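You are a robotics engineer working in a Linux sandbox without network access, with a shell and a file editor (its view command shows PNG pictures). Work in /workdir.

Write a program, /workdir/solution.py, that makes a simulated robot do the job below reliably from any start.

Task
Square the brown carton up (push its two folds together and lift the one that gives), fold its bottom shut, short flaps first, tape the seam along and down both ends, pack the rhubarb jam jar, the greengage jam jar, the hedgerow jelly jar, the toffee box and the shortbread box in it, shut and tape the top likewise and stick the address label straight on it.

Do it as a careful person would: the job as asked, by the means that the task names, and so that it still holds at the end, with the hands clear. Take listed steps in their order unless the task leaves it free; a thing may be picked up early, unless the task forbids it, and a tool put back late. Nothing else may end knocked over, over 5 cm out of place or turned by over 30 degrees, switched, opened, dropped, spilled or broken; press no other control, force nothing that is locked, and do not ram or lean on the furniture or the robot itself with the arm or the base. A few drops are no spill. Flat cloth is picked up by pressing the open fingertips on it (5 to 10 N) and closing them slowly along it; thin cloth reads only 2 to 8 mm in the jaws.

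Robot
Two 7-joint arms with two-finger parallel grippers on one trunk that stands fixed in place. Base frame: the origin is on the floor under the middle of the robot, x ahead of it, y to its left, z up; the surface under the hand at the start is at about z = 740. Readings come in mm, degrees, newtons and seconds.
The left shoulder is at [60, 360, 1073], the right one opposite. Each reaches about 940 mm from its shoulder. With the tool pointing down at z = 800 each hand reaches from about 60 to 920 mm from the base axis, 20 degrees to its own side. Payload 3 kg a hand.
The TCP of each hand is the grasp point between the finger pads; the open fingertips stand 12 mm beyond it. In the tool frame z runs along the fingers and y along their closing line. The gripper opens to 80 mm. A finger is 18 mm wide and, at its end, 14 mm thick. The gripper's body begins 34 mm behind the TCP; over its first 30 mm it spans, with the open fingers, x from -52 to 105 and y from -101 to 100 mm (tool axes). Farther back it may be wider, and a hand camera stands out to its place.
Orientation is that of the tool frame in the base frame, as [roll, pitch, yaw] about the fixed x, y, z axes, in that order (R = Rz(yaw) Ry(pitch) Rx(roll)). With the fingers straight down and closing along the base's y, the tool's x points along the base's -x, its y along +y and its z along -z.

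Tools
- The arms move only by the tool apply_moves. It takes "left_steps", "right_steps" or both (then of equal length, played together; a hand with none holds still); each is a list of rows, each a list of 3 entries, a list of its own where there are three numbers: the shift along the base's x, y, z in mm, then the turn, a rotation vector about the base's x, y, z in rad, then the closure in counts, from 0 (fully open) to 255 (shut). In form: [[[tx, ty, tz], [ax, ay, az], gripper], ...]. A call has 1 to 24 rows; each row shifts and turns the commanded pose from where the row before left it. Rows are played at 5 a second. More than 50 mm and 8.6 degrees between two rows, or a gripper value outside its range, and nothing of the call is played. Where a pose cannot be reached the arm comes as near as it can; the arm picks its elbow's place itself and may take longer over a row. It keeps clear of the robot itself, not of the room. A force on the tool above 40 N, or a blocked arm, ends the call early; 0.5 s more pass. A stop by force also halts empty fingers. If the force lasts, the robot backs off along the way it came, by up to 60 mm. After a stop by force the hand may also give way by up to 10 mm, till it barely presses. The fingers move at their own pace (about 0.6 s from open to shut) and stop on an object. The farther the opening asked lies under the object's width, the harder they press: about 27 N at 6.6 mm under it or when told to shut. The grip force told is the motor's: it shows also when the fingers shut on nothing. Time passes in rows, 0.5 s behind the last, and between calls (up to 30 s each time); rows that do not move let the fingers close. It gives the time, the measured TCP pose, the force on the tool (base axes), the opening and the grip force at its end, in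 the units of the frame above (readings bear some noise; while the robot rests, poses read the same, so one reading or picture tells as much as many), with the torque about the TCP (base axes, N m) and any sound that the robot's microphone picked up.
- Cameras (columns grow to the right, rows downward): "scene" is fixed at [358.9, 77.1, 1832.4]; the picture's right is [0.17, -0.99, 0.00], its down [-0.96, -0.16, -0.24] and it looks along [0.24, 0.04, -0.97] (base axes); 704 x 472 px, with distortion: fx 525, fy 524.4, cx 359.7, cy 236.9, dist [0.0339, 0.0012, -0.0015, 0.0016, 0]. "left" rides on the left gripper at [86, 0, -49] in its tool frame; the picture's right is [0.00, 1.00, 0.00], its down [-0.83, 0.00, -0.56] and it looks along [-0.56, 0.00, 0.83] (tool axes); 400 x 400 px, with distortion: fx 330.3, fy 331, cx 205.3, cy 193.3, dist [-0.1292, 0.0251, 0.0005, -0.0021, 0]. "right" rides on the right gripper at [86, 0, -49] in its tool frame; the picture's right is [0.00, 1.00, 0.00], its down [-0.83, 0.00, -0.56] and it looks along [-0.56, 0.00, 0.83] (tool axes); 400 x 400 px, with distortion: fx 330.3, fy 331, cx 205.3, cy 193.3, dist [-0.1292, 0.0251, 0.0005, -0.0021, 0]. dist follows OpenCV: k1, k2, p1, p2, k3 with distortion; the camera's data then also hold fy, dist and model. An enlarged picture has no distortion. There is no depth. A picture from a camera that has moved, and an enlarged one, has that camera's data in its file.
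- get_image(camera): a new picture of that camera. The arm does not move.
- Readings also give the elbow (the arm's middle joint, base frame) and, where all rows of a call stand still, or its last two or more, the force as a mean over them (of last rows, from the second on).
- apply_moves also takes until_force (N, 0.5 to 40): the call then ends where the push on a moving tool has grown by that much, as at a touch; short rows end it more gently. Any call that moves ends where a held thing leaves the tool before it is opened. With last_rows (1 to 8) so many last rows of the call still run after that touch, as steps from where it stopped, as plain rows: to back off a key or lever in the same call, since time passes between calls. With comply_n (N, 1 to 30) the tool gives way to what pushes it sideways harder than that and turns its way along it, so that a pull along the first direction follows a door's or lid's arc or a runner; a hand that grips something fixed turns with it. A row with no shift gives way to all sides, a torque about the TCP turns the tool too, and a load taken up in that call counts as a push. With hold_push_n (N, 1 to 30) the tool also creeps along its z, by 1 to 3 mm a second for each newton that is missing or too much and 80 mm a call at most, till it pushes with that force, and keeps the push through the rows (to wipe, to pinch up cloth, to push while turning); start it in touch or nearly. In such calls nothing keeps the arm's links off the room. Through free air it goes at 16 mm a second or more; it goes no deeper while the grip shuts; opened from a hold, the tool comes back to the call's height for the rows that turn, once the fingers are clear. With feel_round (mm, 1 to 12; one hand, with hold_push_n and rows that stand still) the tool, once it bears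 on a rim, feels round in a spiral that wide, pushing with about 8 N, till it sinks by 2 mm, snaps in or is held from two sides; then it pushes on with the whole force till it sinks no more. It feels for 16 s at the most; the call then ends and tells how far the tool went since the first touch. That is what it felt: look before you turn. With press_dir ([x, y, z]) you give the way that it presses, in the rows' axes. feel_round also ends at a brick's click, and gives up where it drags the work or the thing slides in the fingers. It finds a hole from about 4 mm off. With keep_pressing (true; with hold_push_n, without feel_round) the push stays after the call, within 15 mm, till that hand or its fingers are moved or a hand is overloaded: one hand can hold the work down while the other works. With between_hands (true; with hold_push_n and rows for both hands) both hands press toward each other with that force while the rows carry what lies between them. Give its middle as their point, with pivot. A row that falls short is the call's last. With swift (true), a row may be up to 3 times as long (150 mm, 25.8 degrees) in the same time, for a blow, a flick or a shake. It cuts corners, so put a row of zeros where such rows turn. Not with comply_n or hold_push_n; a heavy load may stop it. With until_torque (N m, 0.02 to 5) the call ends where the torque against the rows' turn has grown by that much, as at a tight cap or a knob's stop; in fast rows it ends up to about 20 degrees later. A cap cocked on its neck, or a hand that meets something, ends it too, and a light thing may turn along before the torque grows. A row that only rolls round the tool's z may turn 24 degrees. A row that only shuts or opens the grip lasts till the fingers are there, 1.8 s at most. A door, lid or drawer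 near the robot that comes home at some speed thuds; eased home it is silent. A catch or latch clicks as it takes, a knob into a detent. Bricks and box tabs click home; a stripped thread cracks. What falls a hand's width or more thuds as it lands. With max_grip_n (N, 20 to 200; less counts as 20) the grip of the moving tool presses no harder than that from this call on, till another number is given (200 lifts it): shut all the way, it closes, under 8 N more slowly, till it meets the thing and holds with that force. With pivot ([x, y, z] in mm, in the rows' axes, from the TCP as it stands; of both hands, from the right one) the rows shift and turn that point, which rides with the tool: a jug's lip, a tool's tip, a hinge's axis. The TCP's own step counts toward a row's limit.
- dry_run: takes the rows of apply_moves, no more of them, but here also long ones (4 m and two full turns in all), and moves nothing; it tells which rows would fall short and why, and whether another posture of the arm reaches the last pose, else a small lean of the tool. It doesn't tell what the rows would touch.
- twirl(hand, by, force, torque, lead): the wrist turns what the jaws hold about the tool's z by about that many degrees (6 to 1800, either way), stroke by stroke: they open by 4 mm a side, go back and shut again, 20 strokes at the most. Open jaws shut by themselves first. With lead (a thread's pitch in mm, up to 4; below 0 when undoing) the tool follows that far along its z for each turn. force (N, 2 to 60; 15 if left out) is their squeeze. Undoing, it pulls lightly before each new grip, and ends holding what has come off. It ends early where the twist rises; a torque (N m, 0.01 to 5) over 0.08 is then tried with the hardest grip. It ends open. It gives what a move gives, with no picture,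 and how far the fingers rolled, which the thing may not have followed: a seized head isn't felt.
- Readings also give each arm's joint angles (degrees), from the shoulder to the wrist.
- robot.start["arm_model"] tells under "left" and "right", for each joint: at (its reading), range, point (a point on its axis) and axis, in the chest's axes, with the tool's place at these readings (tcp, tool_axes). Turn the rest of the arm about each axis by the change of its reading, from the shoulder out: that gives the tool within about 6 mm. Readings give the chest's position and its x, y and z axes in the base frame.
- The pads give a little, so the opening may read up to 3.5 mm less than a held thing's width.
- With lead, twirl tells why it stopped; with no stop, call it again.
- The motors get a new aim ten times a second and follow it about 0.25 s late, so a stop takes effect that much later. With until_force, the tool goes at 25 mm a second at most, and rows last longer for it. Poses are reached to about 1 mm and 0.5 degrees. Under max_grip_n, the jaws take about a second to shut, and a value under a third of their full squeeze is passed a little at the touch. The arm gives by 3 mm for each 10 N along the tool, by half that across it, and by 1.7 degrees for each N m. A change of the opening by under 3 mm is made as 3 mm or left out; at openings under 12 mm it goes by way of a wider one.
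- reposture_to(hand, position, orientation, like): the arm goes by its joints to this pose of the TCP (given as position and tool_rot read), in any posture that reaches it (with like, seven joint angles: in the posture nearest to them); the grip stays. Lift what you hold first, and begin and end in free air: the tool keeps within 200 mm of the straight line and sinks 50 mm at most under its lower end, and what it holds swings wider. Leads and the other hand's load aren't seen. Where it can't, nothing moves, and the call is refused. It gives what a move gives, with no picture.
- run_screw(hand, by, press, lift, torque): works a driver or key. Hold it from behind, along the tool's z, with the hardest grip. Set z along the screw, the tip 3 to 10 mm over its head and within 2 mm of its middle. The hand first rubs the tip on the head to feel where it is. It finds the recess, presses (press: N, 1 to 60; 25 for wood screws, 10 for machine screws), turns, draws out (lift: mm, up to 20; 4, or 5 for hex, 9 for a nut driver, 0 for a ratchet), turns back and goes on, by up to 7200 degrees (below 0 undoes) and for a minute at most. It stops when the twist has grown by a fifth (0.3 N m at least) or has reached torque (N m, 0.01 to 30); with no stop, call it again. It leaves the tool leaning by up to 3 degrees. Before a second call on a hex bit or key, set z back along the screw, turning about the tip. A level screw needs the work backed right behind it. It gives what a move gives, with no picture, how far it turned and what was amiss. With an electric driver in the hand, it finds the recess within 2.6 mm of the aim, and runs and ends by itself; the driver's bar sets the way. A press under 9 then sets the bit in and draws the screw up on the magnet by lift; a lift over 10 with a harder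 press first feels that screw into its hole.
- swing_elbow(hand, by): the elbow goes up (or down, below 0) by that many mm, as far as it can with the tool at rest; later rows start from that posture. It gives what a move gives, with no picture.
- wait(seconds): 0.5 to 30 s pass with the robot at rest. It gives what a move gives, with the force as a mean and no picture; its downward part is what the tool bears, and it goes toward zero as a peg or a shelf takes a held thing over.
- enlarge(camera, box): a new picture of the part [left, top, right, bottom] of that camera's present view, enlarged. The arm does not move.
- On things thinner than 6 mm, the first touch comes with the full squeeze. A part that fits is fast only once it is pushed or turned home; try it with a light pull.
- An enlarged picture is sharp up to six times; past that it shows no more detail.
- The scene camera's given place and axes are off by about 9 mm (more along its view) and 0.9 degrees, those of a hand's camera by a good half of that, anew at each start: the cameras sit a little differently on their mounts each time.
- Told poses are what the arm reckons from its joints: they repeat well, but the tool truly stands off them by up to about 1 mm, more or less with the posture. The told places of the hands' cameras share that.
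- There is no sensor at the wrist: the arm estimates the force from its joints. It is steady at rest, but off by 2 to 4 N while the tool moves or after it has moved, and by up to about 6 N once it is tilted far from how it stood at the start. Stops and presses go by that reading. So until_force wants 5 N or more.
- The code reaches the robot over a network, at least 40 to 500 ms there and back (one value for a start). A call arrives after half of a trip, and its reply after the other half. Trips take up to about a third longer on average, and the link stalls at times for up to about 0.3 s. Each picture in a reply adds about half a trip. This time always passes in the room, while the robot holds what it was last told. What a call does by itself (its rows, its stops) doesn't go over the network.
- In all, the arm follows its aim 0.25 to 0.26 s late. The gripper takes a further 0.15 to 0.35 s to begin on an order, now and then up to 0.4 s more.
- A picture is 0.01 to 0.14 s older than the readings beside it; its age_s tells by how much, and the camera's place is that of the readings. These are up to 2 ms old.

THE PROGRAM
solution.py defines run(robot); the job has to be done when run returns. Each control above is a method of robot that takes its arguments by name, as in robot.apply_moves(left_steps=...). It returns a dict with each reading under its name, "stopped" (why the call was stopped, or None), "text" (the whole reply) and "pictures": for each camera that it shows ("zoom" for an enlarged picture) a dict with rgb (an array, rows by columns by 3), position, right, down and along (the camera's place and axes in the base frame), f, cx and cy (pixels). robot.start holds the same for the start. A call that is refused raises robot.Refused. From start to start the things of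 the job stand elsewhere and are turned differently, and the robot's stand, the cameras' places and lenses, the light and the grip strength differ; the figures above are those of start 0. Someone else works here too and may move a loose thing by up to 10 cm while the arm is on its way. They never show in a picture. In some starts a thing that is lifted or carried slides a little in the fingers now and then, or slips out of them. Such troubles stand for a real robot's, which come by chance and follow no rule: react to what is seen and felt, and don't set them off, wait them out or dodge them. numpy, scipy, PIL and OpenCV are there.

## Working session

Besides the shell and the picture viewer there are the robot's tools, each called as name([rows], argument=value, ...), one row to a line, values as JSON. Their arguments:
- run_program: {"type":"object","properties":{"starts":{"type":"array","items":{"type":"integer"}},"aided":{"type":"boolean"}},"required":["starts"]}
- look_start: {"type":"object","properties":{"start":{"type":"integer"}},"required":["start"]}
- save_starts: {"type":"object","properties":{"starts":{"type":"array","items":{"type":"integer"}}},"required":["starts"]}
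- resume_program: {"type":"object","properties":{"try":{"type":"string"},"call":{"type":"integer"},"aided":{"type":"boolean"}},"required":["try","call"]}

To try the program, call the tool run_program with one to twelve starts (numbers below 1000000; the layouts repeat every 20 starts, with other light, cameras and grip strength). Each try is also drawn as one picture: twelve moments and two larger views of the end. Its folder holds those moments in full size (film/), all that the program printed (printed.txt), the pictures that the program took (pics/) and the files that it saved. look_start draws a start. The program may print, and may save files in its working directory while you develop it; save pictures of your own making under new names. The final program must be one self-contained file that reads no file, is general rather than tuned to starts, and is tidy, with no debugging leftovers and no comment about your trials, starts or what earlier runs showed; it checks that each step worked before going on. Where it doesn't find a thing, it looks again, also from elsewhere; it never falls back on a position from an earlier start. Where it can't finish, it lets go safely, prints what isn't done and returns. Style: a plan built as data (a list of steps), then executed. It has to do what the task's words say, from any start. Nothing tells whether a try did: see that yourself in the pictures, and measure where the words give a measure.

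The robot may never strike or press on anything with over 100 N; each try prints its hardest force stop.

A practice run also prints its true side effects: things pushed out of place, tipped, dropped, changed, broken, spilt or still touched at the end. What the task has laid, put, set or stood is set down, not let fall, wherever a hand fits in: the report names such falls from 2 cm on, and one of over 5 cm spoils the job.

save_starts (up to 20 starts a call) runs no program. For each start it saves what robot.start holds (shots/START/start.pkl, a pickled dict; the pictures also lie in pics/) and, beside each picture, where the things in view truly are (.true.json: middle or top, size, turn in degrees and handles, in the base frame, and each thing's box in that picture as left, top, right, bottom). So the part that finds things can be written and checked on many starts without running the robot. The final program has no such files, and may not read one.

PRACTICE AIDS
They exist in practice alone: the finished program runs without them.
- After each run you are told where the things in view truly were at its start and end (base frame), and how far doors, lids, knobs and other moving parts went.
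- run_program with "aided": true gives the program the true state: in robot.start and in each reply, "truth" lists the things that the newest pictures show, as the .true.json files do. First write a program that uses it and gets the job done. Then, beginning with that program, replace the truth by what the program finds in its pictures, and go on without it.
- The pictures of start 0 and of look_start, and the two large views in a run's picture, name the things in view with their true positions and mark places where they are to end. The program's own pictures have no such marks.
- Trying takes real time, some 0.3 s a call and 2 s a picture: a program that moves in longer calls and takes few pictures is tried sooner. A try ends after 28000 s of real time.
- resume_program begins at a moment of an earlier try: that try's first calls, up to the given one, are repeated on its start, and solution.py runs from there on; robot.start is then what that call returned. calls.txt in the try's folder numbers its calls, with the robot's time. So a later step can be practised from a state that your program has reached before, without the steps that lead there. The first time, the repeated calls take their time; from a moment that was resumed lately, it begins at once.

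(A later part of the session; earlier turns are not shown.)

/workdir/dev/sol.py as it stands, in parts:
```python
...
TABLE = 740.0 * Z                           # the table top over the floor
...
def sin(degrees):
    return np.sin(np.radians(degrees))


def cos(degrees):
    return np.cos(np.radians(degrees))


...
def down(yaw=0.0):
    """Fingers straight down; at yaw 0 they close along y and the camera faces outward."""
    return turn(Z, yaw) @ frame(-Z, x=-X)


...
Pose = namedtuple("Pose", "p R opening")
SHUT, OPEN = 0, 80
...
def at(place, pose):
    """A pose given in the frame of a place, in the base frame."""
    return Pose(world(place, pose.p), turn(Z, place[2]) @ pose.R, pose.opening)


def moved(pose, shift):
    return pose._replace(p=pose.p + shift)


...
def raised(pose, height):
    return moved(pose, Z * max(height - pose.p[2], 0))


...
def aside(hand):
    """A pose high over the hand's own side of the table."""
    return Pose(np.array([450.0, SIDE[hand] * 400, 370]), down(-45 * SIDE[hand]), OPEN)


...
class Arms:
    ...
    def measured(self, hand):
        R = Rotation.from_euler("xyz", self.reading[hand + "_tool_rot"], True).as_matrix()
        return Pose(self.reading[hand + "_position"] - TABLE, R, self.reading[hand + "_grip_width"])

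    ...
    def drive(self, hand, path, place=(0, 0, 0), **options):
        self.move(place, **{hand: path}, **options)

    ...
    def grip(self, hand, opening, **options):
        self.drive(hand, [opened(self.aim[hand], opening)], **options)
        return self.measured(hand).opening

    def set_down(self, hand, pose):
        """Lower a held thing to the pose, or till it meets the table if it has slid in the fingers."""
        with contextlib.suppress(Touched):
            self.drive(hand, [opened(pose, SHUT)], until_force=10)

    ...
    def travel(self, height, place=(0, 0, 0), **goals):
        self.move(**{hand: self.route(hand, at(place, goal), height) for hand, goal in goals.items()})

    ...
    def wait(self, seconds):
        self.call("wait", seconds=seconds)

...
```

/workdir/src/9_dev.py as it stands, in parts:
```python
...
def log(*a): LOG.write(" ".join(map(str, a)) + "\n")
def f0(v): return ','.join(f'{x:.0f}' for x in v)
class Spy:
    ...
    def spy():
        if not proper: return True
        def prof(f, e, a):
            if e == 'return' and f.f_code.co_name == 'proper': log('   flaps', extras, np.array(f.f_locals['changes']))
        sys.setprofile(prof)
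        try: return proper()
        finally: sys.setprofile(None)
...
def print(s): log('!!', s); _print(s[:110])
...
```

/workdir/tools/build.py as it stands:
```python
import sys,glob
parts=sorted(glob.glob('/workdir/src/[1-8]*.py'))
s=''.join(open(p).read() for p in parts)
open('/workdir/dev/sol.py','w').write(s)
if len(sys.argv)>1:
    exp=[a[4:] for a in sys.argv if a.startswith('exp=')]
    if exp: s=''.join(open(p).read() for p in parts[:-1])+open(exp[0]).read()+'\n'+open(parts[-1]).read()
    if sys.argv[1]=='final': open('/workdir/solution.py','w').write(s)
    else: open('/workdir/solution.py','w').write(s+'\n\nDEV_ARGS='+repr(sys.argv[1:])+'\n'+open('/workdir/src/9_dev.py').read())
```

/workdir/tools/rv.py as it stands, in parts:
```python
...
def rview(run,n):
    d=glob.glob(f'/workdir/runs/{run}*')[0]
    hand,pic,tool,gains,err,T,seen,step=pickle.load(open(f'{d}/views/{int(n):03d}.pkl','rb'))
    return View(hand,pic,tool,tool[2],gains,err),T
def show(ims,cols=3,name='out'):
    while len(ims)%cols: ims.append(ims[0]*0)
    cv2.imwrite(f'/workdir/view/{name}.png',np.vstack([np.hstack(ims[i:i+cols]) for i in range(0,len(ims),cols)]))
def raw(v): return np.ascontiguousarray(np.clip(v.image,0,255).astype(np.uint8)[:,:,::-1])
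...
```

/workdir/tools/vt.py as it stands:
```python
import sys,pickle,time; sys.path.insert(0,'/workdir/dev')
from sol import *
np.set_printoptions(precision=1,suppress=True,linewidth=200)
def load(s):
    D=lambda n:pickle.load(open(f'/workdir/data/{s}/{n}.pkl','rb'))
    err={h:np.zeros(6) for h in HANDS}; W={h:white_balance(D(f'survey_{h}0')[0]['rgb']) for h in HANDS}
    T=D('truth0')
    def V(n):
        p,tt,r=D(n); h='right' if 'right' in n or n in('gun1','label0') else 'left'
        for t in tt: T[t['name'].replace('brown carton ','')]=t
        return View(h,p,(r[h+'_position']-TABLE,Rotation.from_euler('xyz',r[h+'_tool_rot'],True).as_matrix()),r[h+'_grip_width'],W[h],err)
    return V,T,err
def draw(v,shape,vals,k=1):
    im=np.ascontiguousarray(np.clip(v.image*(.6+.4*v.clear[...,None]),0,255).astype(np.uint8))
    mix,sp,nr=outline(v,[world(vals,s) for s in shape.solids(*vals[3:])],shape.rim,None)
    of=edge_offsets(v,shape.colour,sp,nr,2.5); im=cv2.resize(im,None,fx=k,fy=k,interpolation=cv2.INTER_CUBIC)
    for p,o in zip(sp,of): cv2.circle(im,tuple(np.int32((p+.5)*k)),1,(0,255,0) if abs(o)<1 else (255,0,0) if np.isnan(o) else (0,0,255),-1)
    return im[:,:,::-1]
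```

```bash
cd /workdir && for d in runs/0[6-8]*; do grep -H -E "moved red" $d/log.txt 2>/dev/null | cut -c1-150; done; echo; for r in 063_start59 078_start78 082_start93 082_start98; do echo $r; grep -E "carry_gun|fit red|!!|grip_handle:1416" runs/$r/log.txt | cut -c1-170 | sed 's/ q[-0-9,]*//'; done; ls runs/082_start84 runs/082_start84/views | head -120 | tr '\n' ' '
```

```text
runs/065_start45/log.txt:   moved red tape gun 527,-315,772 -> 527,-322,769 t0 seen 211
runs/070_start49/log.txt:   moved red tape gun 444,-73,1109 -> 433,-130,769 t0 seen 443
runs/071_start41/log.txt:   moved red tape gun 544,-187,769 -> 545,-193,769 t0 seen 117
runs/082_start84/log.txt:   moved red tape gun 567,-275,857 -> 448,-212,784 t90 seen 405
runs/082_start93/log.txt:   moved red tape gun 536,-332,769 -> 570,-213,769 t0 seen 425
runs/082_start99/log.txt:   moved red tape gun 572,-166,1056 -> 801,-39,770 t3 seen 268

063_start59
   fit red [ 501. -209.  -12.] -> [ 510.2 -209.2   -6. ] [70]
188 carry_gun:1318 appl |r 533,-168,314 F-5,2,-2 w22 <red  -37,18,-1 t90> (507,189,871 y179.0 t90) Bb90 Bw92 Fb90 Lb90 Lw88 Rb90 Rw88  
189 carry_gun:1318 appl |r 696,99,305 F-4,2,-1 w22 <red  -37,18,-1 t90> (507,189,871 y179.0 t90) Bb90 Bw92 Fb90 Lb90 Lw88 Rb90 Rw88  
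220 carry_gun:1318 appl |r 464,-200,239 F-1,1,-3 w22 <red  -37,17,-1 t17> (509,190,871 y179.0 t90) Bb90 Bw92 Fb90 Lb90 Lw88 Rb90 Rw88  
221 carry_gun:1318 appl |r 471,-220,62 F-0,-1,-3 w22 <red  -37,17,-1 t0> (509,190,871 y179.0 t90) Bb90 Bw92 Fb90 Lb90 Rb90 Rw88  
   fit red [ 504.2 -209.2  -12. ] -> [ 508.3 -207.4   -5.7] [72]
   fit red [ 499.3 -207.4  -11.7] -> [ 508.  -206.7   -5.1] [70]
385 carry_gun:1318 appl |r 471,-219,120 F-1,1,1 w0 (507,188,792 y-2.0 t90) Bt88 Bw92 Fb90 Ft88 Lb90 Lt90 Lw88  stopped in row 4 (right hand): the hel
!! tape the top: stopped in row 4 (right hand): the held thing left the tool
   fit red [ 491.  -212.5   -5.1] -> [ 498.5 -216.4   -2.7] [66]
403 carry_gun:1318 appl |r 528,-173,288 F-6,2,-1 w22 <red  -38,17,-0 t90> (507,188,792 y-2.0 t90) Bt90 Bw92 Fb90 Ft90 Lb90 Lt90 Lw88  
404 carry_gun:1318 appl |r 698,104,234 F-4,2,-1 w22 <red  -37,17,-0 t90> (507,188,792 y-2.0 t90) Bt90 Bw92 Fb90 Ft90 Lb90 Lt90 Lw88  
434 carry_gun:1318 appl |r 464,-203,226 F-2,0,-3 w22 <red  -37,17,0 t17> (510,187,792 y-2.0 t90) Bt90 Bw92 Fb90 Ft90 Lt90 Rt90  
435 carry_gun:1318 appl |r 470,-221,64 F0,0,-2 w22 <red  -37,17,2 t2> (510,187,792 y-2.0 t90) Bb90 Bt90 Bw92 Ft90 Lt90 Rt90  
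   fit red [ 499.  -209.7  -11.1] -> [ 507.2 -208.6   -5. ] [71]
!! stick the label on: a hand fell short of its aim
!! stick the label on: a hand fell short of its aim
!! Not done: stick the label on; check the label; clear the hands
078_start78
   fit red [ 599. -271.    0.] -> [ 599.2 -269.4    6.4] [70]
180 carry_gun:1405 appl |r 613,-185,314 F2,-3,-7 w22g44 <red  -30,18,-2 t90> (545,191,871 y180.0 t90) Bb90 Bw92 Fb90 Lb90 Rb90 Rw88  
181 carry_gun:1405 appl |r 708,107,301 F3,-4,-6 w22g44 <red  -30,18,-2 t90> (545,191,871 y180.0 t90) Bb90 Bw92 Fb90 Lb90 Rb90 Rw88  
214 carry_gun:1405 appl |r 553,-223,238 F-1,-0,-5 w22g44 <red  -30,17,-1 t16> (547,192,871 y-180.0 t90) Bb90 Bw92 Fb90 Lb90 Rb90  
215 carry_gun:1405 appl |r 571,-248,104 F0,-1,0 w0g34 (547,192,871 y-180.0 t90) Bb90 Bw92 Fb90 Lb90 Rb90 ['heard: thud'] stopped in row 8 (right h
!! put the tape gun back: stopped in row 8 (right hand): the held thing left the tool
   fit red [ 600.2 -253.2    6.4] -> [ 602.4 -260.1    4.5] [68]
   fit red [ 599.4 -263.1   -1.5] -> [ 603.1 -260.8    4.5] [70]
234 carry_gun:1405 appl |r 573,-249,63 F-1,0,-4 w22g44 <red  -29,17,-0 t0> (547,192,871 y-180.0 t90) Bb90 Bw92 Fb90 Lb90 Rb90  
   fit red [ 590.2 -269.4    0.4] -> [ 599.8 -269.7    5.9] [71]
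!! pack the rhubarb jam jar: stopped in row 6 (left hand): the held thing left the tool
   fit red [ 590.8 -269.7   -0.1] -> [ 599.5 -269.5    6. ] [70]
422 carry_gun:1405 appl |r 618,-182,288 F-0,-3,-4 w22g44 <red  -28,17,0 t90> (543,191,792 y1.0 t90) Bt90 Bw92 Fb90 Ft90 Lb90 Lt90 Lw88  
423 carry_gun:1405 appl |r 713,114,230 F1,-3,-6 w22g44 <red  -29,18,-0 t90> (543,191,792 y1.0 t90) Bt90 Bw92 Fb90 Ft90 Lb90 Lt90 Lw88  
456 carry_gun:1405 appl |r 560,-221,224 F1,-1,-4 w22g44 <red  -29,17,1 t16> (545,191,792 y0.0 t90) Bt90 Bw92 Fb90 Ft90 Lt90 Rt90  
457 carry_gun:1405 appl |r 576,-246,62 F-1,2,-3 w22g43 <red  -29,17,1 t2> (545,191,792 y0.0 t90) Bb90 Bt90 Bw92 Ft90 Lt90 Rt90  
   fit red [ 599.5 -269.5   -0. ] -> [ 605.  -265.9    6. ] [70]
!! press the label down: stopped in row 7 (right hand): the force on the tool passed its limit at 40 N (the readings are from after the stop)
!! press the label down: stopped in row 6 (right hand): the force on the tool passed its limit at 43 N (the readings are from after the stop)
!! press the label down: stopped in row 7 (right hand): the force on the tool passed its limit at 42 N (the readings are from after the stop)
!! Not done: press the label down; check the label; clear the hands
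082_start93
   fit red [ 534. -346.   -6.] -> [ 535.8 -343.1    1.1] [67]
189 grip_handle:1416 appl |r 508,-360,46 F-1,-0,-1 w22g26 <red  -29,17,17 t0> (499,192,871 y-180.0 t90) Bb90 Bw91 Fb90 Lb90 Rb90 Rw89  
195 grip_handle:1416 appl |r 508,-350,28 F2,-1,1 w22g26 <red  -29,18,-0 t0> (499,192,871 y-180.0 t90) Bb90 Bw91 Fb90 Lb90 Rb90 Rw89  
196 carry_gun:1459 appl |r 558,-251,313 F-1,0,-5 w22g26 <red  -30,17,-1 t90> (499,192,871 y-180.0 t90) Bb90 Bw91 Fb90 Lb90 Rb90 Rw89  
197 carry_gun:1459 appl |r 665,110,300 F-0,0,-4 w22g26 <red  -29,17,0 t90> (499,192,871 y-180.0 t90) Bb90 Bw91 Fb90 Lb90 Rb90 Rw89  
230 carry_gun:1459 appl |r 493,-305,239 F0,0,-3 w22g26 <red  -30,17,1 t17> (499,191,871 y-180.0 t90) Bb90 Bw91 Fb90 Lb90 Rb90  
231 carry_gun:1459 appl |r 507,-349,61 F2,-1,-5 w22g27 <red  -30,17,2 t2> (499,191,871 y-180.0 t90) Bb90 Fb90 Lb90 Lw89 Rb90  
237 grip_handle:1416 appl |r 508,-349,46 F1,0,1 w22g26 <red  -29,18,16 t0> (499,191,871 y-180.0 t90) Bb90 Fb90 Lb90 Rb90 Rw89  
   fit red [ 526.8 -346.1   -4.9] -> [ 534.5 -342.9    1.4] [70]
!! pack the shortbread box: stopped in row 4 (left hand): the held thing left the tool
   fit red [ 525.5 -342.9   -4.6] -> [ 534.5 -343.2    1.2] [68]
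419 grip_handle:1416 appl |r 506,-360,46 F0,-1,1 w22g26 <red  -31,18,17 t0> (493,192,792 y3.0 t90) Bt90 Bw91 Fb90 Ft90 Lb90 Lt90 Lw89  
425 grip_handle:1416 appl |r 506,-350,29 F2,-1,2 w22g26 <red  -31,17,0 t0> (493,192,792 y3.0 t90) Bt90 Bw91 Fb90 Ft90 Lb90 Lt90 Lw89  
426 carry_gun:1459 appl |r 506,-337,196 F1,1,-1 w0g20 (493,192,792 y3.0 t90) Bb90 Bt89 Bw91 Fb90 Ft88 Lb90 Lt90 Lw89  stopped in row 12 (right hand
!! tape the top: stopped in row 12 (right hand): the held thing left the tool
   fit red [ 557.2 -230.2  -42. ] -> [ 565.8 -212.8  -56. ] [47]
   fit red [ 565.8 -203.8  -62. ] -> [ 567.4 -213.2  -58.9] [70]
446 grip_handle:1416 appl |r 540,-198,29 F0,-1,2 w22g26 <red  -29,18,-0 t0> (493,192,792 y3.0 t90) Bt90 Bw91 Fb90 Ft90 Lb90 Lt90 Lw89  
447 carry_gun:1459 appl |r 561,-156,285 F-0,-0,-6 w22g26 <red  -29,17,0 t89> (493,192,792 y3.0 t90) Bt90 Bw91 Fb90 Ft90 Lb90 Lt90 Lw89  
448 carry_gun:1459 appl |r 665,121,231 F-0,1,-5 w22g26 <red  -29,18,-1 t90> (493,192,792 y3.0 t90) Bt90 Bw91 Fb90 Ft90 Lb90 Lt90 Lw89  
481 carry_gun:1459 appl |r 498,-308,226 F2,1,-4 w22g26 <red  -31,18,1 t17> (495,191,792 y3.0 t90) Bt90 Fb90 Ft90 Lt90 Lw89 Rt90  
482 carry_gun:1459 appl |r 508,-351,64 F1,0,-3 w22g26 <red  -31,18,0 t4> (495,191,792 y3.0 t90) Bt90 Fb90 Ft90 Lt90 Lw89 Rt90  
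488 grip_handle:1416 appl |r 508,-351,47 F-0,1,-0 w22g26 <red  -32,18,18 t0> (495,191,792 y3.0 t90) Bt90 Fb90 Ft90 Lt90 Lw89 Rt90  
   fit red [ 528.5 -346.2   -4.8] -> [ 535.9 -343.2    1.7] [71]
!! The carton is packed, taped and labelled.
082_start98
   fit red [ 594. -275.    0.] -> [ 597.9 -271.2    6.6] [70]
169 grip_handle:1416 appl |r 571,-290,46 F3,-1,-1 w22g22 <red  -30,17,17 t0> (546,190,871 y180.0 t90) Bb90 Bw92 Fb90 Rb90 Rw88  
175 grip_handle:1416 appl |r 571,-250,29 F-1,0,-2 w22g22 <red  -30,17,0 t0> (546,190,871 y180.0 t90) Bb90 Bw92 Fb90 Lb90 Rb90 Rw88  
176 carry_gun:1459 appl |r 571,-250,129 F1,-2,-2 w0g15 (546,190,871 y180.0 t90) Bb88 Bw92 Fb88 Lb90 Rb90 Rw88  stopped in row 5 (right hand): the hel
!! tape the bottom: stopped in row 5 (right hand): the held thing left the tool
   fit red [ 600.4 -233.5    6.6] -> [ 598.5 -231.5   11.6] [71]
194 grip_handle:1416 appl |r 573,-252,46 F1,-1,0 w22g22 <red  -30,17,17 t0> (546,190,871 y180.0 t90) Bb90 Bw92 Fb90 Lb90 Rb90 Rw88  
200 grip_handle:1416 appl |r 573,-247,28 F-0,-1,-0 w22g23 <red  -30,17,-1 t0> (546,190,871 y180.0 t90) Bb90 Bw92 Fb90 Lb90 Rb90 Rw88  
201 carry_gun:1459 appl |r 613,-184,313 F2,-1,-7 w22g22 <red  -30,17,-0 t90> (546,190,871 y180.0 t90) Bb90 Bw92 Fb90 Lb90 Rb90 Rw88  
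202 carry_gun:1459 appl |r 707,106,300 F3,-1,-6 w22g22 <red  -30,17,-1 t90> (546,190,871 y180.0 t90) Bb90 Bw92 Fb90 Lb90 Rb90 Rw88  
235 carry_gun:1459 appl |r 554,-221,240 F2,1,-6 w22g21 <red  -33,18,1 t16> (546,191,871 y180.0 t90) Bb90 Bw92 Fb90 Lb90 Rb90  
236 carry_gun:1459 appl |r 572,-246,63 F1,-2,-6 w22g22 <red  -33,17,2 t3> (546,191,871 y180.0 t90) Bb90 Bw92 Fb90 Lb90 Rb90  
242 grip_handle:1416 appl |r 572,-247,45 F0,-2,-0 w22g22 <red  -33,17,16 t0> (546,191,871 y180.0 t90) Bb90 Bw92 Fb90 Lb90 Rb90  
   fit red [ 603.9 -268.2    6.6] -> [ 602.3 -266.9    6.8] [71]
!! pack the toffee box: stopped in row 5 (left hand): the held thing left the tool
   fit red [ 596.3 -269.9    0.8] -> [ 602.2 -266.8    7. ] [72]
424 grip_handle:1416 appl |r 575,-286,46 F-0,0,-1 w22g22 <red  -30,17,17 t0> (536,183,792 y1.0 t90) Bt90 Bw92 Fb90 Ft90 Lb90 Lt90 Lw88  
430 grip_handle:1416 appl |r 575,-246,29 F0,-0,-0 w22g22 <red  -30,18,0 t0> (536,183,792 y1.0 t90) Bt90 Bw92 Fb90 Ft90 Lb90 Lt90 Lw88  
431 carry_gun:1459 appl |r 617,-184,287 F2,-1,-4 w22g22 <red  -30,17,-0 t90> (536,183,792 y1.0 t90) Bt90 Bw92 Fb90 Ft90 Lb90 Lt90 Lw88  
432 carry_gun:1459 appl |r 706,105,230 F3,0,-6 w22g22 <red  -31,18,-0 t90> (536,183,792 y1.0 t90) Bt90 Bw92 Fb90 Ft90 Lb90 Lt90 Lw88  
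465 carry_gun:1459 appl |r 558,-223,226 F1,0,-4 w22g22 <red  -32,17,2 t17> (538,182,792 y1.0 t90) Bt90 Bw92 Fb90 Ft90 Lt90 Rt90  
466 carry_gun:1459 appl |r 575,-245,64 F1,2,-4 w22g22 <red  -32,17,3 t5> (538,182,792 y1.0 t90) Bb90 Bt90 Bw92 Ft90 Lt90 Rt90  
472 grip_handle:1416 appl |r 574,-245,46 F-1,1,-1 w22g22 <red  -32,17,18 t0> (538,182,792 y1.0 t90) Bb90 Bt90 Bw92 Ft90 Lt90 Rt90  
   fit red [ 596.2 -269.8    1. ] -> [ 603.6 -266.4    7.1] [70]
!! The carton is packed, taped and labelled.
runs/082_start84: calls.txt film film.png log.txt pics printed.txt solution.py state0.pkl state1.pkl state10.pkl state11.pkl state12.pkl state13.pkl state14.pkl state15.pkl state16.pkl state17.pkl state18.pkl state19.pkl state2.pkl state20.pkl state21.pkl state22.pkl state23.pkl state24.pkl state25.pkl state26.pkl state27.pkl state28.pkl state3.pkl state4.pkl state5.pkl state6.pkl state7.pkl state8.pkl state9.pkl views  runs/082_start84/views: 002.pkl 003.pkl 005.pkl 006.pkl 010.pkl 012.pkl 015.pkl 018.pkl 020.pkl 023.pkl 027.pkl 029.pkl 031.pkl 033.pkl 035.pkl 037.pkl 039.pkl 041.pkl 043.pkl 045.pkl 054.pkl 056.pkl 058.pkl 060.pkl 069.pkl 071.pkl 073.pkl 075.pkl 077.pkl 086.pkl 088.pkl 092.pkl 095.pkl 102.pkl 105.pkl 123.pkl 126.pkl 139.pkl 142.pkl 151.pkl 154.pkl 164.pkl 167.pkl 179.pkl 182.pkl 184.pkl 191.pkl 228.pkl 232.pkl 235.pkl 238.pkl 241.pkl 256.pkl 259.pkl 272.pkl 275.pkl 278.pkl 288.pkl 291.pkl 301.pkl 303.pkl 313.pkl 315.pkl 325.pkl 327.pkl 337.pkl 341.pkl 344.pkl 358.pkl 361.pkl 378.pkl 381.pkl 383.pkl 390.pkl 
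```

```bash
cd /workdir && cat tools/rv.py; for d in runs/07[5-9]* runs/082*; do echo -n "$(basename $d) "; grep -E "carry_gun" $d/log.txt | grep -oE "w[0-9]+g[0-9]+|<red [^>]*>" | tr '\n' ' '; grep droop $d/log.txt | tr '\n' ' '; echo; done | cut -c1-420
```

```text
import sys,glob; sys.path.insert(0,'/workdir/tools')
from vt import *
def rview(run,n):
    d=glob.glob(f'/workdir/runs/{run}*')[0]
    hand,pic,tool,gains,err,T,seen,step=pickle.load(open(f'{d}/views/{int(n):03d}.pkl','rb'))
    return View(hand,pic,tool,tool[2],gains,err),T
def show(ims,cols=3,name='out'):
    while len(ims)%cols: ims.append(ims[0]*0)
    cv2.imwrite(f'/workdir/view/{name}.png',np.vstack([np.hstack(ims[i:i+cols]) for i in range(0,len(ims),cols)]))
def raw(v): return np.ascontiguousarray(np.clip(v.image,0,255).astype(np.uint8)[:,:,::-1])
if __name__=='__main__': show([raw(rview(sys.argv[1],n)[0]) for n in sys.argv[2:]],min(3,len(sys.argv)-2))
075_start43 w22g40 <red  -28,17,1 t90> w22g40 <red  -28,18,1 t90> w22g40 <red  -30,17,2 t16> w22g40 <red  -29,17,2 t3> w22g40 <red  -28,17,0 t90> w22g40 <red  -28,17,1 t90> w22g40 <red  -29,17,1 t17> w22g40 <red  -29,17,1 t3>    droop 1.0    droop 1.7 
075_start52 w22g27 <red  -28,17,-0 t90> w22g28 <red  -29,18,-1 t90> w22g28 <red  -30,17,0 t17> w22g28 <red  -30,17,1 t2> w22g27 <red  -35,17,1 t90> w22g28 <red  -34,17,1 t91> w22g28 <red  -35,17,2 t17> w22g28 <red  -35,17,2 t2>    droop 0.4    droop 1.3 
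075_start55 w22g32 <red  -30,17,-0 t90> w22g32 <red  -30,18,-1 t90> w22g32 <red  -31,17,1 t17> w22g32 <red  -31,17,1 t2> w22g32 <red  -28,18,-1 t90> w22g32 <red  -28,17,-1 t90> w22g32 <red  -30,17,1 t17> w22g32 <red  -30,17,1 t2>    droop 1.6    droop 1.8 
075_start56 w22g26 <red  -29,18,-1 t90> w22g26 <red  -28,18,-1 t90> w22g26 <red  -30,17,1 t17> w22g26 <red  -30,17,1 t5> w22g26 <red  -28,17,0 t90> w22g26 <red  -27,18,-0 t90> w22g26 <red  -29,17,2 t18> w22g26 <red  -30,17,2 t5>    droop 1.3    droop 1.7 
075_start58 w22g27 <red  -28,17,0 t90> w22g27 <red  -28,17,-0 t90> w22g27 <red  -30,17,1 t17> w22g27 <red  -29,17,2 t4> w22g27 <red  -28,17,-0 t90> w22g27 <red  -28,16,-0 t90> w22g27 <red  -30,18,1 t17> w22g28 <red  -29,17,2 t4>    droop 1.0    droop 1.1 
075_start65 w22g22 <red  -29,18,-1 t90> w22g22 <red  -29,17,-1 t90> w22g22 <red  -30,18,1 t17> w22g22 <red  -31,17,2 t5> w22g22 <red  -29,18,-1 t90> w22g22 <red  -29,17,-0 t90> w22g22 <red  -31,17,3 t17> w22g22 <red  -31,17,2 t5>    droop 1.3    droop 1.5 
075_start68 w22g28 <red  -28,18,-0 t90> w22g27 <red  -27,17,-0 t90> w22g27 <red  -30,17,2 t18> w22g27 <red  -30,18,3 t7> w22g27 <red  -29,17,1 t91> w22g27 <red  -29,17,-0 t90> w22g27 <red  -30,17,1 t16> w22g27 <red  -31,18,1 t2> w22g27 <red  -32,18,2 t90> w22g27 <red  -31,17,1 t90> w22g27 <red  -32,18,1 t17> w22g27 <red  -32,17,1 t2>    droop -0.8    droop -0.6    droop 0.0 
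075_start79 w22g32 <red  -29,17,0 t90> w22g32 <red  -29,17,-0 t90> w22g32 <red  -30,17,0 t17> w22g32 <red  -30,18,0 t1> w22g32 <red  -29,17,0 t90> w22g32 <red  -29,17,0 t90> w22g32 <red  -31,18,0 t17> w22g32 <red  -31,17,0 t1>    droop 1.1    droop 0.9 
076_start68 w22g27 <red  -31,18,-0 t92> w22g27 <red  -30,18,0 t90> w22g27 <red  -31,17,-0 t17> w22g27 <red  -31,17,0 t1>    droop -0.7 
077_start68 w22g27 <red  -29,17,-0 t90> w22g27 <red  -29,17,-1 t90>    droop -0.6 
078_start60 w22g29 <red  -27,17,-0 t90> w22g29 <red  -28,17,0 t90> w22g29 <red  -28,17,2 t17> w22g29 <red  -28,18,2 t4> w22g29 <red  -28,16,1 t90> w22g29 <red  -29,16,0 t90> w22g29 <red  -29,17,3 t17> w22g29 <red  -29,17,3 t4>    droop 1.2    droop 1.5 
078_start62 w22g34 <red  -30,17,0 t90> w22g34 <red  -30,17,-1 t90> w22g34 <red  -31,17,0 t16> w22g34 <red  -30,18,0 t1>    droop 0.4 
078_start63 w22g23 <red  -31,17,0 t90> w22g23 <red  -30,18,1 t90> w22g23 <red  -33,18,-0 t16> w22g23 <red  -33,18,1 t0> w22g23 <red  -33,17,1 t90> w22g22 <red  -33,17,1 t91> w22g23 <red  -35,18,3 t17> w22g23 <red  -35,18,3 t4>    droop -0.2    droop 0.9 
078_start64 w22g35 <red  -31,17,-1 t90> w22g35 <red  -31,17,-0 t90> w22g35 <red  -31,16,1 t16> w22g35 <red  -31,17,1 t1> w22g35 <red  -28,17,1 t90> w22g35 <red  -29,17,0 t90> w22g35 <red  -29,17,1 t16> w22g35 <red  -29,17,1 t2>    droop 1.0    droop 1.3 
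078_start70 w22g38 <red  -28,17,0 t90> w22g38 <red  -28,18,-0 t90> w22g38 <red  -29,17,2 t17> w22g39 <red  -28,17,2 t3> w22g38 <red  -28,18,-0 t90> w22g38 <red  -29,18,1 t90> w22g38 <red  -30,18,2 t17> w22g38 <red  -29,17,2 t2>    droop 0.9    droop 1.2 
078_start73 w22g21 <red  -29,17,1 t90> w22g21 <red  -28,18,1 t90> w22g21 <red  -30,18,3 t17> w22g21 <red  -30,17,3 t5> w22g21 <red  -28,18,0 t90> w22g21 <red  -28,17,-0 t91> w22g22 <red  -30,17,3 t17> w22g20 <red  -30,17,3 t6>    droop 0.6    droop 1.0 
078_start77 w22g26 <red  -29,17,-1 t90> w22g26 <red  -28,17,-1 t90> w22g26 <red  -30,17,1 t17> w22g26 <red  -29,17,3 t6>    droop 0.9 
078_start78 w22g44 <red  -30,18,-2 t90> w22g44 <red  -30,18,-2 t90> w22g44 <red  -30,17,-1 t16> w0g34 w22g44 <red  -29,17,-0 t0> w22g44 <red  -28,17,0 t90> w22g44 <red  -29,18,-0 t90> w22g44 <red  -29,17,1 t16> w22g43 <red  -29,17,1 t2>    droop 1.1    droop 1.1 
079_start60 
082_start81 w22g23 <red  -29,18,-0 t90> w22g23 <red  -28,18,-0 t91> w22g23 <red  -30,18,2 t17> w22g23 <red  -29,17,3 t5> w22g23 <red  -34,18,2 t90> w22g23 <red  -33,18,3 t92> w22g23 <red  -35,17,3 t17> w22g23 <red  -36,17,4 t5>    droop 1.3    droop 2.0 
082_start82 w22g41 <red  -28,18,0 t90> w22g40 <red  -29,17,-0 t91> w22g40 <red  -29,17,1 t16> w22g40 <red  -29,17,1 t2> w22g40 <red  -28,17,0 t90> w22g40 <red  -28,17,1 t90> w22g40 <red  -29,18,3 t18> w22g40 <red  -29,17,3 t5>    droop 0.5    droop 0.6 
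082_start83 w22g27 <red  -29,18,-1 t90> w22g27 <red  -29,18,-0 t90> w22g27 <red  -30,17,1 t17> w22g27 <red  -30,17,1 t3> w22g27 <red  -29,17,-1 t90> w22g27 <red  -28,17,-1 t90> w22g27 <red  -29,17,0 t17> w22g27 <red  -30,17,1 t4>    droop 0.5    droop 1.3 
082_start84 w22g42 <red  -28,18,-0 t90> w22g43 <red  -29,18,-0 t90> w22g42 <red  -30,17,-0 t16> w22g42 <red  -30,18,1 t1> w25g42 <red  -5,10,50 t109> w25g42 <red  -4,11,50 t153>    droop 0.9    droop -34.1 
082_start93 w22g26 <red  -30,17,-1 t90> w22g26 <red  -29,17,0 t90> w22g26 <red  -30,17,1 t17> w22g27 <red  -30,17,2 t2> w0g20 w22g26 <red  -29,17,0 t89> w22g26 <red  -29,18,-1 t90> w22g26 <red  -31,18,1 t17> w22g26 <red  -31,18,0 t4>    droop 0.1    droop 0.7 
082_start97 w22g34 <red  -28,17,-1 t90> w22g34 <red  -28,17,-1 t90> w22g34 <red  -28,18,0 t17> w22g34 <red  -28,18,-0 t1> w22g34 <red  -29,17,-1 t90> w22g34 <red  -29,17,-1 t91> w22g35 <red  -29,17,-0 t17> w22g34 <red  -30,17,-0 t2>    droop 1.1    droop 1.5 
082_start98 w0g15 w22g22 <red  -30,17,-0 t90> w22g22 <red  -30,17,-1 t90> w22g21 <red  -33,18,1 t16> w22g22 <red  -33,17,2 t3> w22g22 <red  -30,17,-0 t90> w22g22 <red  -31,18,-0 t90> w22g22 <red  -32,17,2 t17> w22g22 <red  -32,17,3 t5>    droop 0.1    droop 1.6 
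082_start99 w22g34 <red  -34,18,-0 t90> w0g23 
```

```bash
cd /workdir && rm -f view/out.png && python3 - <<'E'
import sys; sys.path.insert(0,'tools')
from rv import *
ims=[raw(rview(r,n)[0]) for r,n in (('082_start84',383),('082_start84',390),('082_start84',191),('082_start99',283),('082_start99',285),('082_start99',263))]
show(ims,3)
E
ls runs/082_start99/film runs/082_start84/film; grep -E "^   est|leaflet" runs/082_start99/log.txt | head -5; python3 -c "
import pickle,sys
sys.path.insert(0,'/workdir/dev')
n,s,a=pickle.load(open('/workdir/runs/082_start99/state11.pkl','rb')); print(n,{k:v for k,v in s.items() if k!='goods'})"
```

```text
runs/082_start84/film:
00_0s.png
01_41s.png
02_80s.png
03_106s.png
04_151s.png
05_217s.png
06_331s.png
07_507s.png
08_711s.png
09_837s.png
10_978s.png
11_1092s.png

runs/082_start99/film:
00_0s.png
01_23s.png
02_59s.png
03_84s.png
04_107s.png
05_142s.png
06_192s.png
07_241s.png
08_300s.png
09_390s.png
10_505s.png
11_628s.png
   est [397.5  73.   10. ] goods {}
   est [402.8  72.5  11. ] goods {}
   est [402.8  72.5  11. ] goods {'shor': [-5.0, 2.0], 'toff': [-3.0, 1.0], 'hedg': [-1.0, 2.0], 'gree': [-118.0, -3.0], 'rhub': [107.0, -3.0]}
   est [402.8  72.5  11. ] goods {'shor': [-0.0, 1.0], 'toff': [-2.0, 1.0], 'hedg': [-0.0, 1.0], 'gree': [-1.0, 1.0], 'rhub': [-1.0, 0.0]}
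   est [402.8  72.5  11. ] goods {'shor': [0.0, 2.0], 'toff': [-2.0, 1.0], 'hedg': [-1.0, 1.0], 'gree': [-1.0, 1.0], 'rhub': [-1.0, 1.0]}
253 {'front': np.float64(256.0), 'left_edge': np.float64(548.0), 'carton': array([496.75693351, 111.33703216,  -0.54629205]), 'gun': array([ 506., -212.,   -6.]), 'label': array([ 635.41349789, -372.41509708,   -2.32481124]), 'leaflet': array([737.01449275, 188.57971014,  -3.        ]), 'squaring_spot': array([500., 132.,   0.]), 'taping_spot': array([500., 110.,   0.]), 'packing': False, 'gun_home': None, 'anchor': (array([411.76079709, 112.14746046, 188.5       ]), array([[-0.99995455,  0.00953445,  0.        ],
       [ 0.00953445,  0.99995455,  0.        ],
       [ 0.        ,  0.        , -1.        ]]), 50), 'held': None}
```

View /workdir/view/out.png

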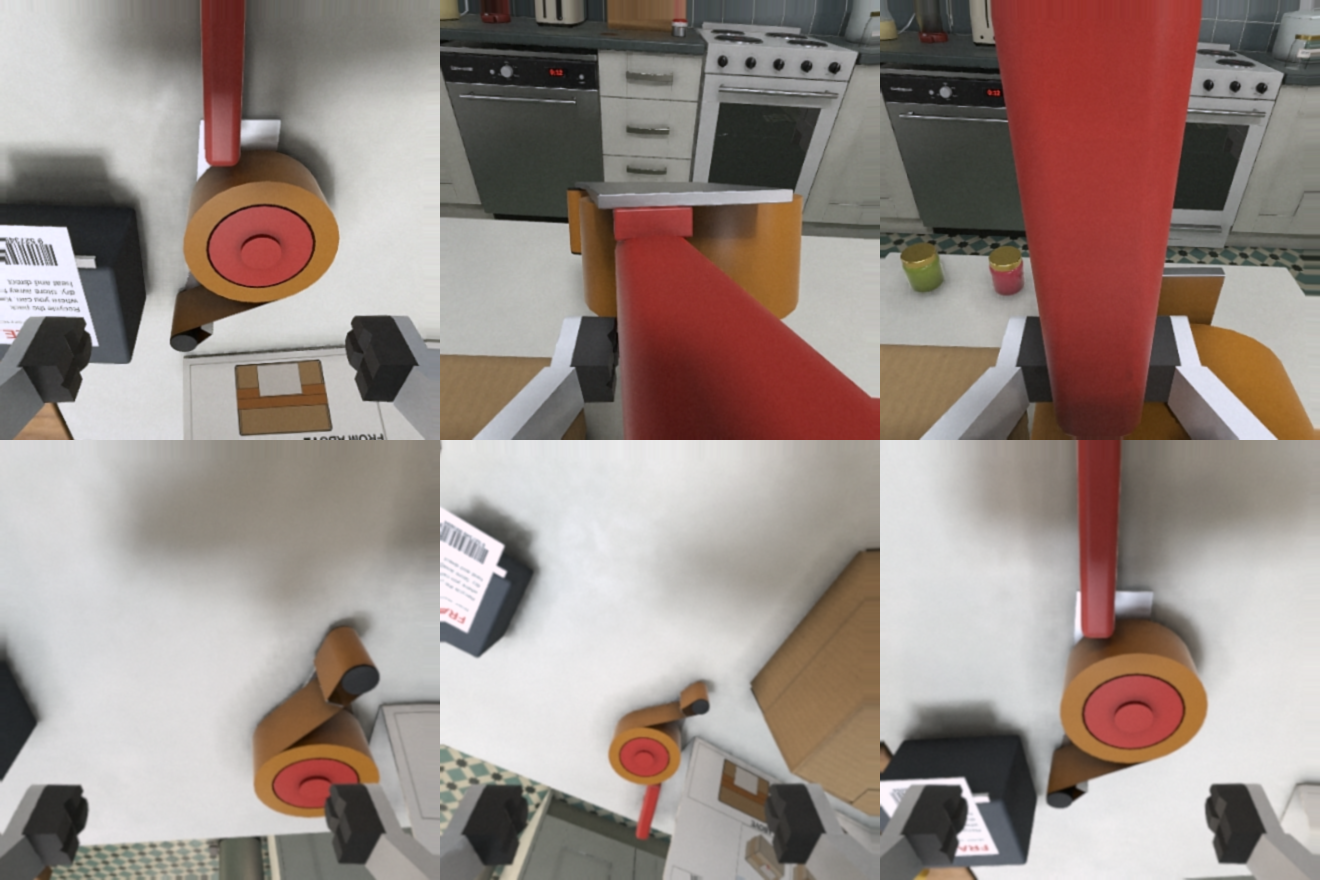

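```bash
cd /workdir && python3 - <<'E'
import pickle
for r,n in (('082_start99',285),('082_start99',263),('082_start84',390),('082_start93',432)):
    try:
        T=pickle.load(open(f'runs/{r}/views/{n:03d}.pkl','rb'))[5]
    except Exception as e: print(e); continue
    print(T['red tape gun'])
    print({k:v for k,v in T.items() if 'leaf' in k or 'feeder' in k or 'sheet' in k})
print(list(T))
E
grep -L '^!! .*:' runs/07[5-9]*/log.txt runs/082*/log.txt; for r in 075_start55 075_start56 082_start81 078_start70 075_start52; do echo $r; grep -E "^== (11|28) |^!!" runs/$r/log.txt | cut -c1-100; done; cat tools/ed.py
```

```text
{'name': 'red tape gun', 'centre': [572.0, -166.0, 1056.0], 'size': [307.0, 125.0, 58.0], 'yaw': 0.0, 'tilt': 90, 'foot_top_z': [937.0, 1175.0], 'handles': [[479.0, -165.0, 1078.0]]}
{'label feeder': {'name': 'label feeder', 'centre': [662.0, -375.0, 777.0], 'size': [120.0, 118.0, 75.0], 'yaw': -92.0, 'tilt': 0, 'foot_top_z': [740.0, 815.0]}, 'carton leaflet': {'name': 'carton leaflet', 'centre': [827.0, 187.0, 873.0], 'size': [420.0, 193.0, 265.0], 'yaw': -92.0, 'tilt': 0, 'foot_top_z': [740.0, 1005.0]}}
{'name': 'red tape gun', 'centre': [512.0, -208.0, 769.0], 'size': [307.0, 125.0, 58.0], 'yaw': -7.0, 'tilt': 0, 'foot_top_z': [740.0, 798.0], 'handles': [[417.0, -215.0, 769.0]]}
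{'label feeder': {'name': 'label feeder', 'centre': [662.0, -375.0, 777.0], 'size': [120.0, 118.0, 75.0], 'yaw': -92.0, 'tilt': 0, 'foot_top_z': [740.0, 815.0]}, 'carton leaflet': {'name': 'carton leaflet', 'centre': [827.0, 187.0, 873.0], 'size': [420.0, 193.0, 265.0], 'yaw': -92.0, 'tilt': 0, 'foot_top_z': [740.0, 1005.0]}}
{'name': 'red tape gun', 'centre': [725.0, 161.0, 967.0], 'size': [307.0, 125.0, 58.0], 'yaw': 99.0, 'tilt': 153, 'foot_top_z': [871.0, 1063.0], 'handles': [[721.0, 76.0, 1010.0]]}
{'label feeder': {'name': 'label feeder', 'centre': [661.0, -420.0, 777.0], 'size': [120.0, 118.0, 75.0], 'yaw': -90.0, 'tilt': 0, 'foot_top_z': [740.0, 815.0]}, 'carton leaflet': {'name': 'carton leaflet', 'centre': [881.0, -103.0, 873.0], 'size': [420.0, 193.0, 265.0], 'yaw': -81.0, 'tilt': 0, 'foot_top_z': [740.0, 1005.0]}}
[Errno 2] No such file or directory: 'runs/082_start93/views/432.pkl'
['brown carton', 'rhubarb jam jar', 'inside', 'greengage jam jar', 'hedgerow jelly jar', 'toffee box', 'shortbread box', 'address label', 'red tape gun', 'back top flap', 'right top flap', 'back wall', 'right wall', 'left bottom flap', 'left wall', 'left top flap', 'label feeder', 'back bottom flap', 'right bottom flap', 'front bottom flap', 'front top flap', 'carton leaflet']
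runs/075_start43/log.txt
runs/075_start52/log.txt
runs/075_start55/log.txt
runs/075_start56/log.txt
runs/075_start65/log.txt
runs/075_start79/log.txt
runs/076_start68/log.txt
runs/077_start68/log.txt
runs/078_start60/log.txt
runs/078_start70/log.txt
runs/082_start81/log.txt
runs/082_start83/log.txt
runs/082_start97/log.txt
075_start55
== 11 tape the bottom @167 t=422 
== 28 press the label down @444 t=1130 
!! The carton is packed, taped and labelled.
075_start56
== 11 tape the bottom @152 t=379 
== 28 press the label down @455 t=1102 
!! The carton is packed, taped and labelled.
082_start81
== 11 tape the bottom @178 t=439 
== 28 tape the top @390 t=979 
!! The carton is packed, taped and labelled.
078_start70
== 11 tape the bottom @163 t=418 
== 28 press the label down @446 t=1162 
!! The carton is packed, taped and labelled.
075_start52
== 11 tape the bottom @153 t=390 
== 28 press the label down @429 t=1086 
!! The carton is packed, taped and labelled.
def sub(f,a,b):
    import glob
    f=glob.glob('/workdir/src/%s*.py'%f)[0]
    s=open(f).read(); assert s.count(a)==1,(f,s.count(a),a); open(f,'w').write(s.replace(a,b,1))
def cut(f,a,b,new):
    import glob
    f=glob.glob('/workdir/src/%s*.py'%f)[0]; s=open(f).read(); i=s.index(a); j=s.index(b,i) if b else len(s); open(f,'w').write(s[:i]+new+s[j:])
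```

```bash
cd /workdir && cp -r src src_bak_0300 && cat > dev/exp_pivot.py <<'E'
def survey(job, attempt):
    arms = job.arms; spy = arms.robot
    def gun(tag):
        t = spy.T['red tape gun']; h = arms.measured('right')
        log('  GUN', tag, f0(np.subtract(t['centre'], TABLE)), 'yaw', t['yaw'], 'tilt', t['tilt'], 'z', f0(np.subtract(t['foot_top_z'], 740)), 'handle', f0(np.subtract(t['handles'][0], TABLE)), 'rel', f0((t['centre'] - TABLE - h.p) @ h.R), 'seen', spy.seen['red tape gun'])
        return np.array([*t['centre'][:2], np.degrees(np.arctan2(*(np.subtract(t['centre'], t['handles'][0])[[1, 0]]))) - 10.5])
    arms.travel(330, left=aside('left'))
    for u, force in ((-138, 200), (-138, 20), (-80, 20)):
        place = gun('start'); g = Pose(np.array([u, -16, 29.0]), down(), OPEN)
        arms.travel(200, place, right=moved(g, 60 * Z))
        arms.drive('right', [g], place, until_force=15)
        arms.grip('right', SHUT, max_grip_n=force); gun('gripped')
        L = 150 - u
        def arc(phi, k=1): return Pose(np.array([150 - L * cos(phi) + (k - 1) * L * (1 - cos(phi)), -16, 29 + L * sin(phi)]), down(), SHUT)
        try:
            for phi in (15, 30, 50):
                arms.drive('right', [arc(phi)], place, step=15, rest=2); gun(f'arc{phi}')
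            arms.drive('right', [raised(arms.aim['right'], 360)], step=15, rest=3); gun('high')
            arms.wait(3); gun('high')
            for phi in (70, 55, 40, 25, 12, 4):
                arms.drive('right', [arc(phi, 1.15)], place, until_force=15); gun(f'down{phi}')
            arms.set_down('right', at(place, arc(0))); gun('down')
        except Trouble as e:
            log('!!', e); gun('trouble')
        arms.grip('right', OPEN, max_grip_n=200)
        arms.drive('right', [raised(arms.aim['right'], 200)]); gun('end')
    raise StopIteration
E
python3 tools/build.py tries=1 exp=dev/exp_pivot.py
```

```text
(no output)
```

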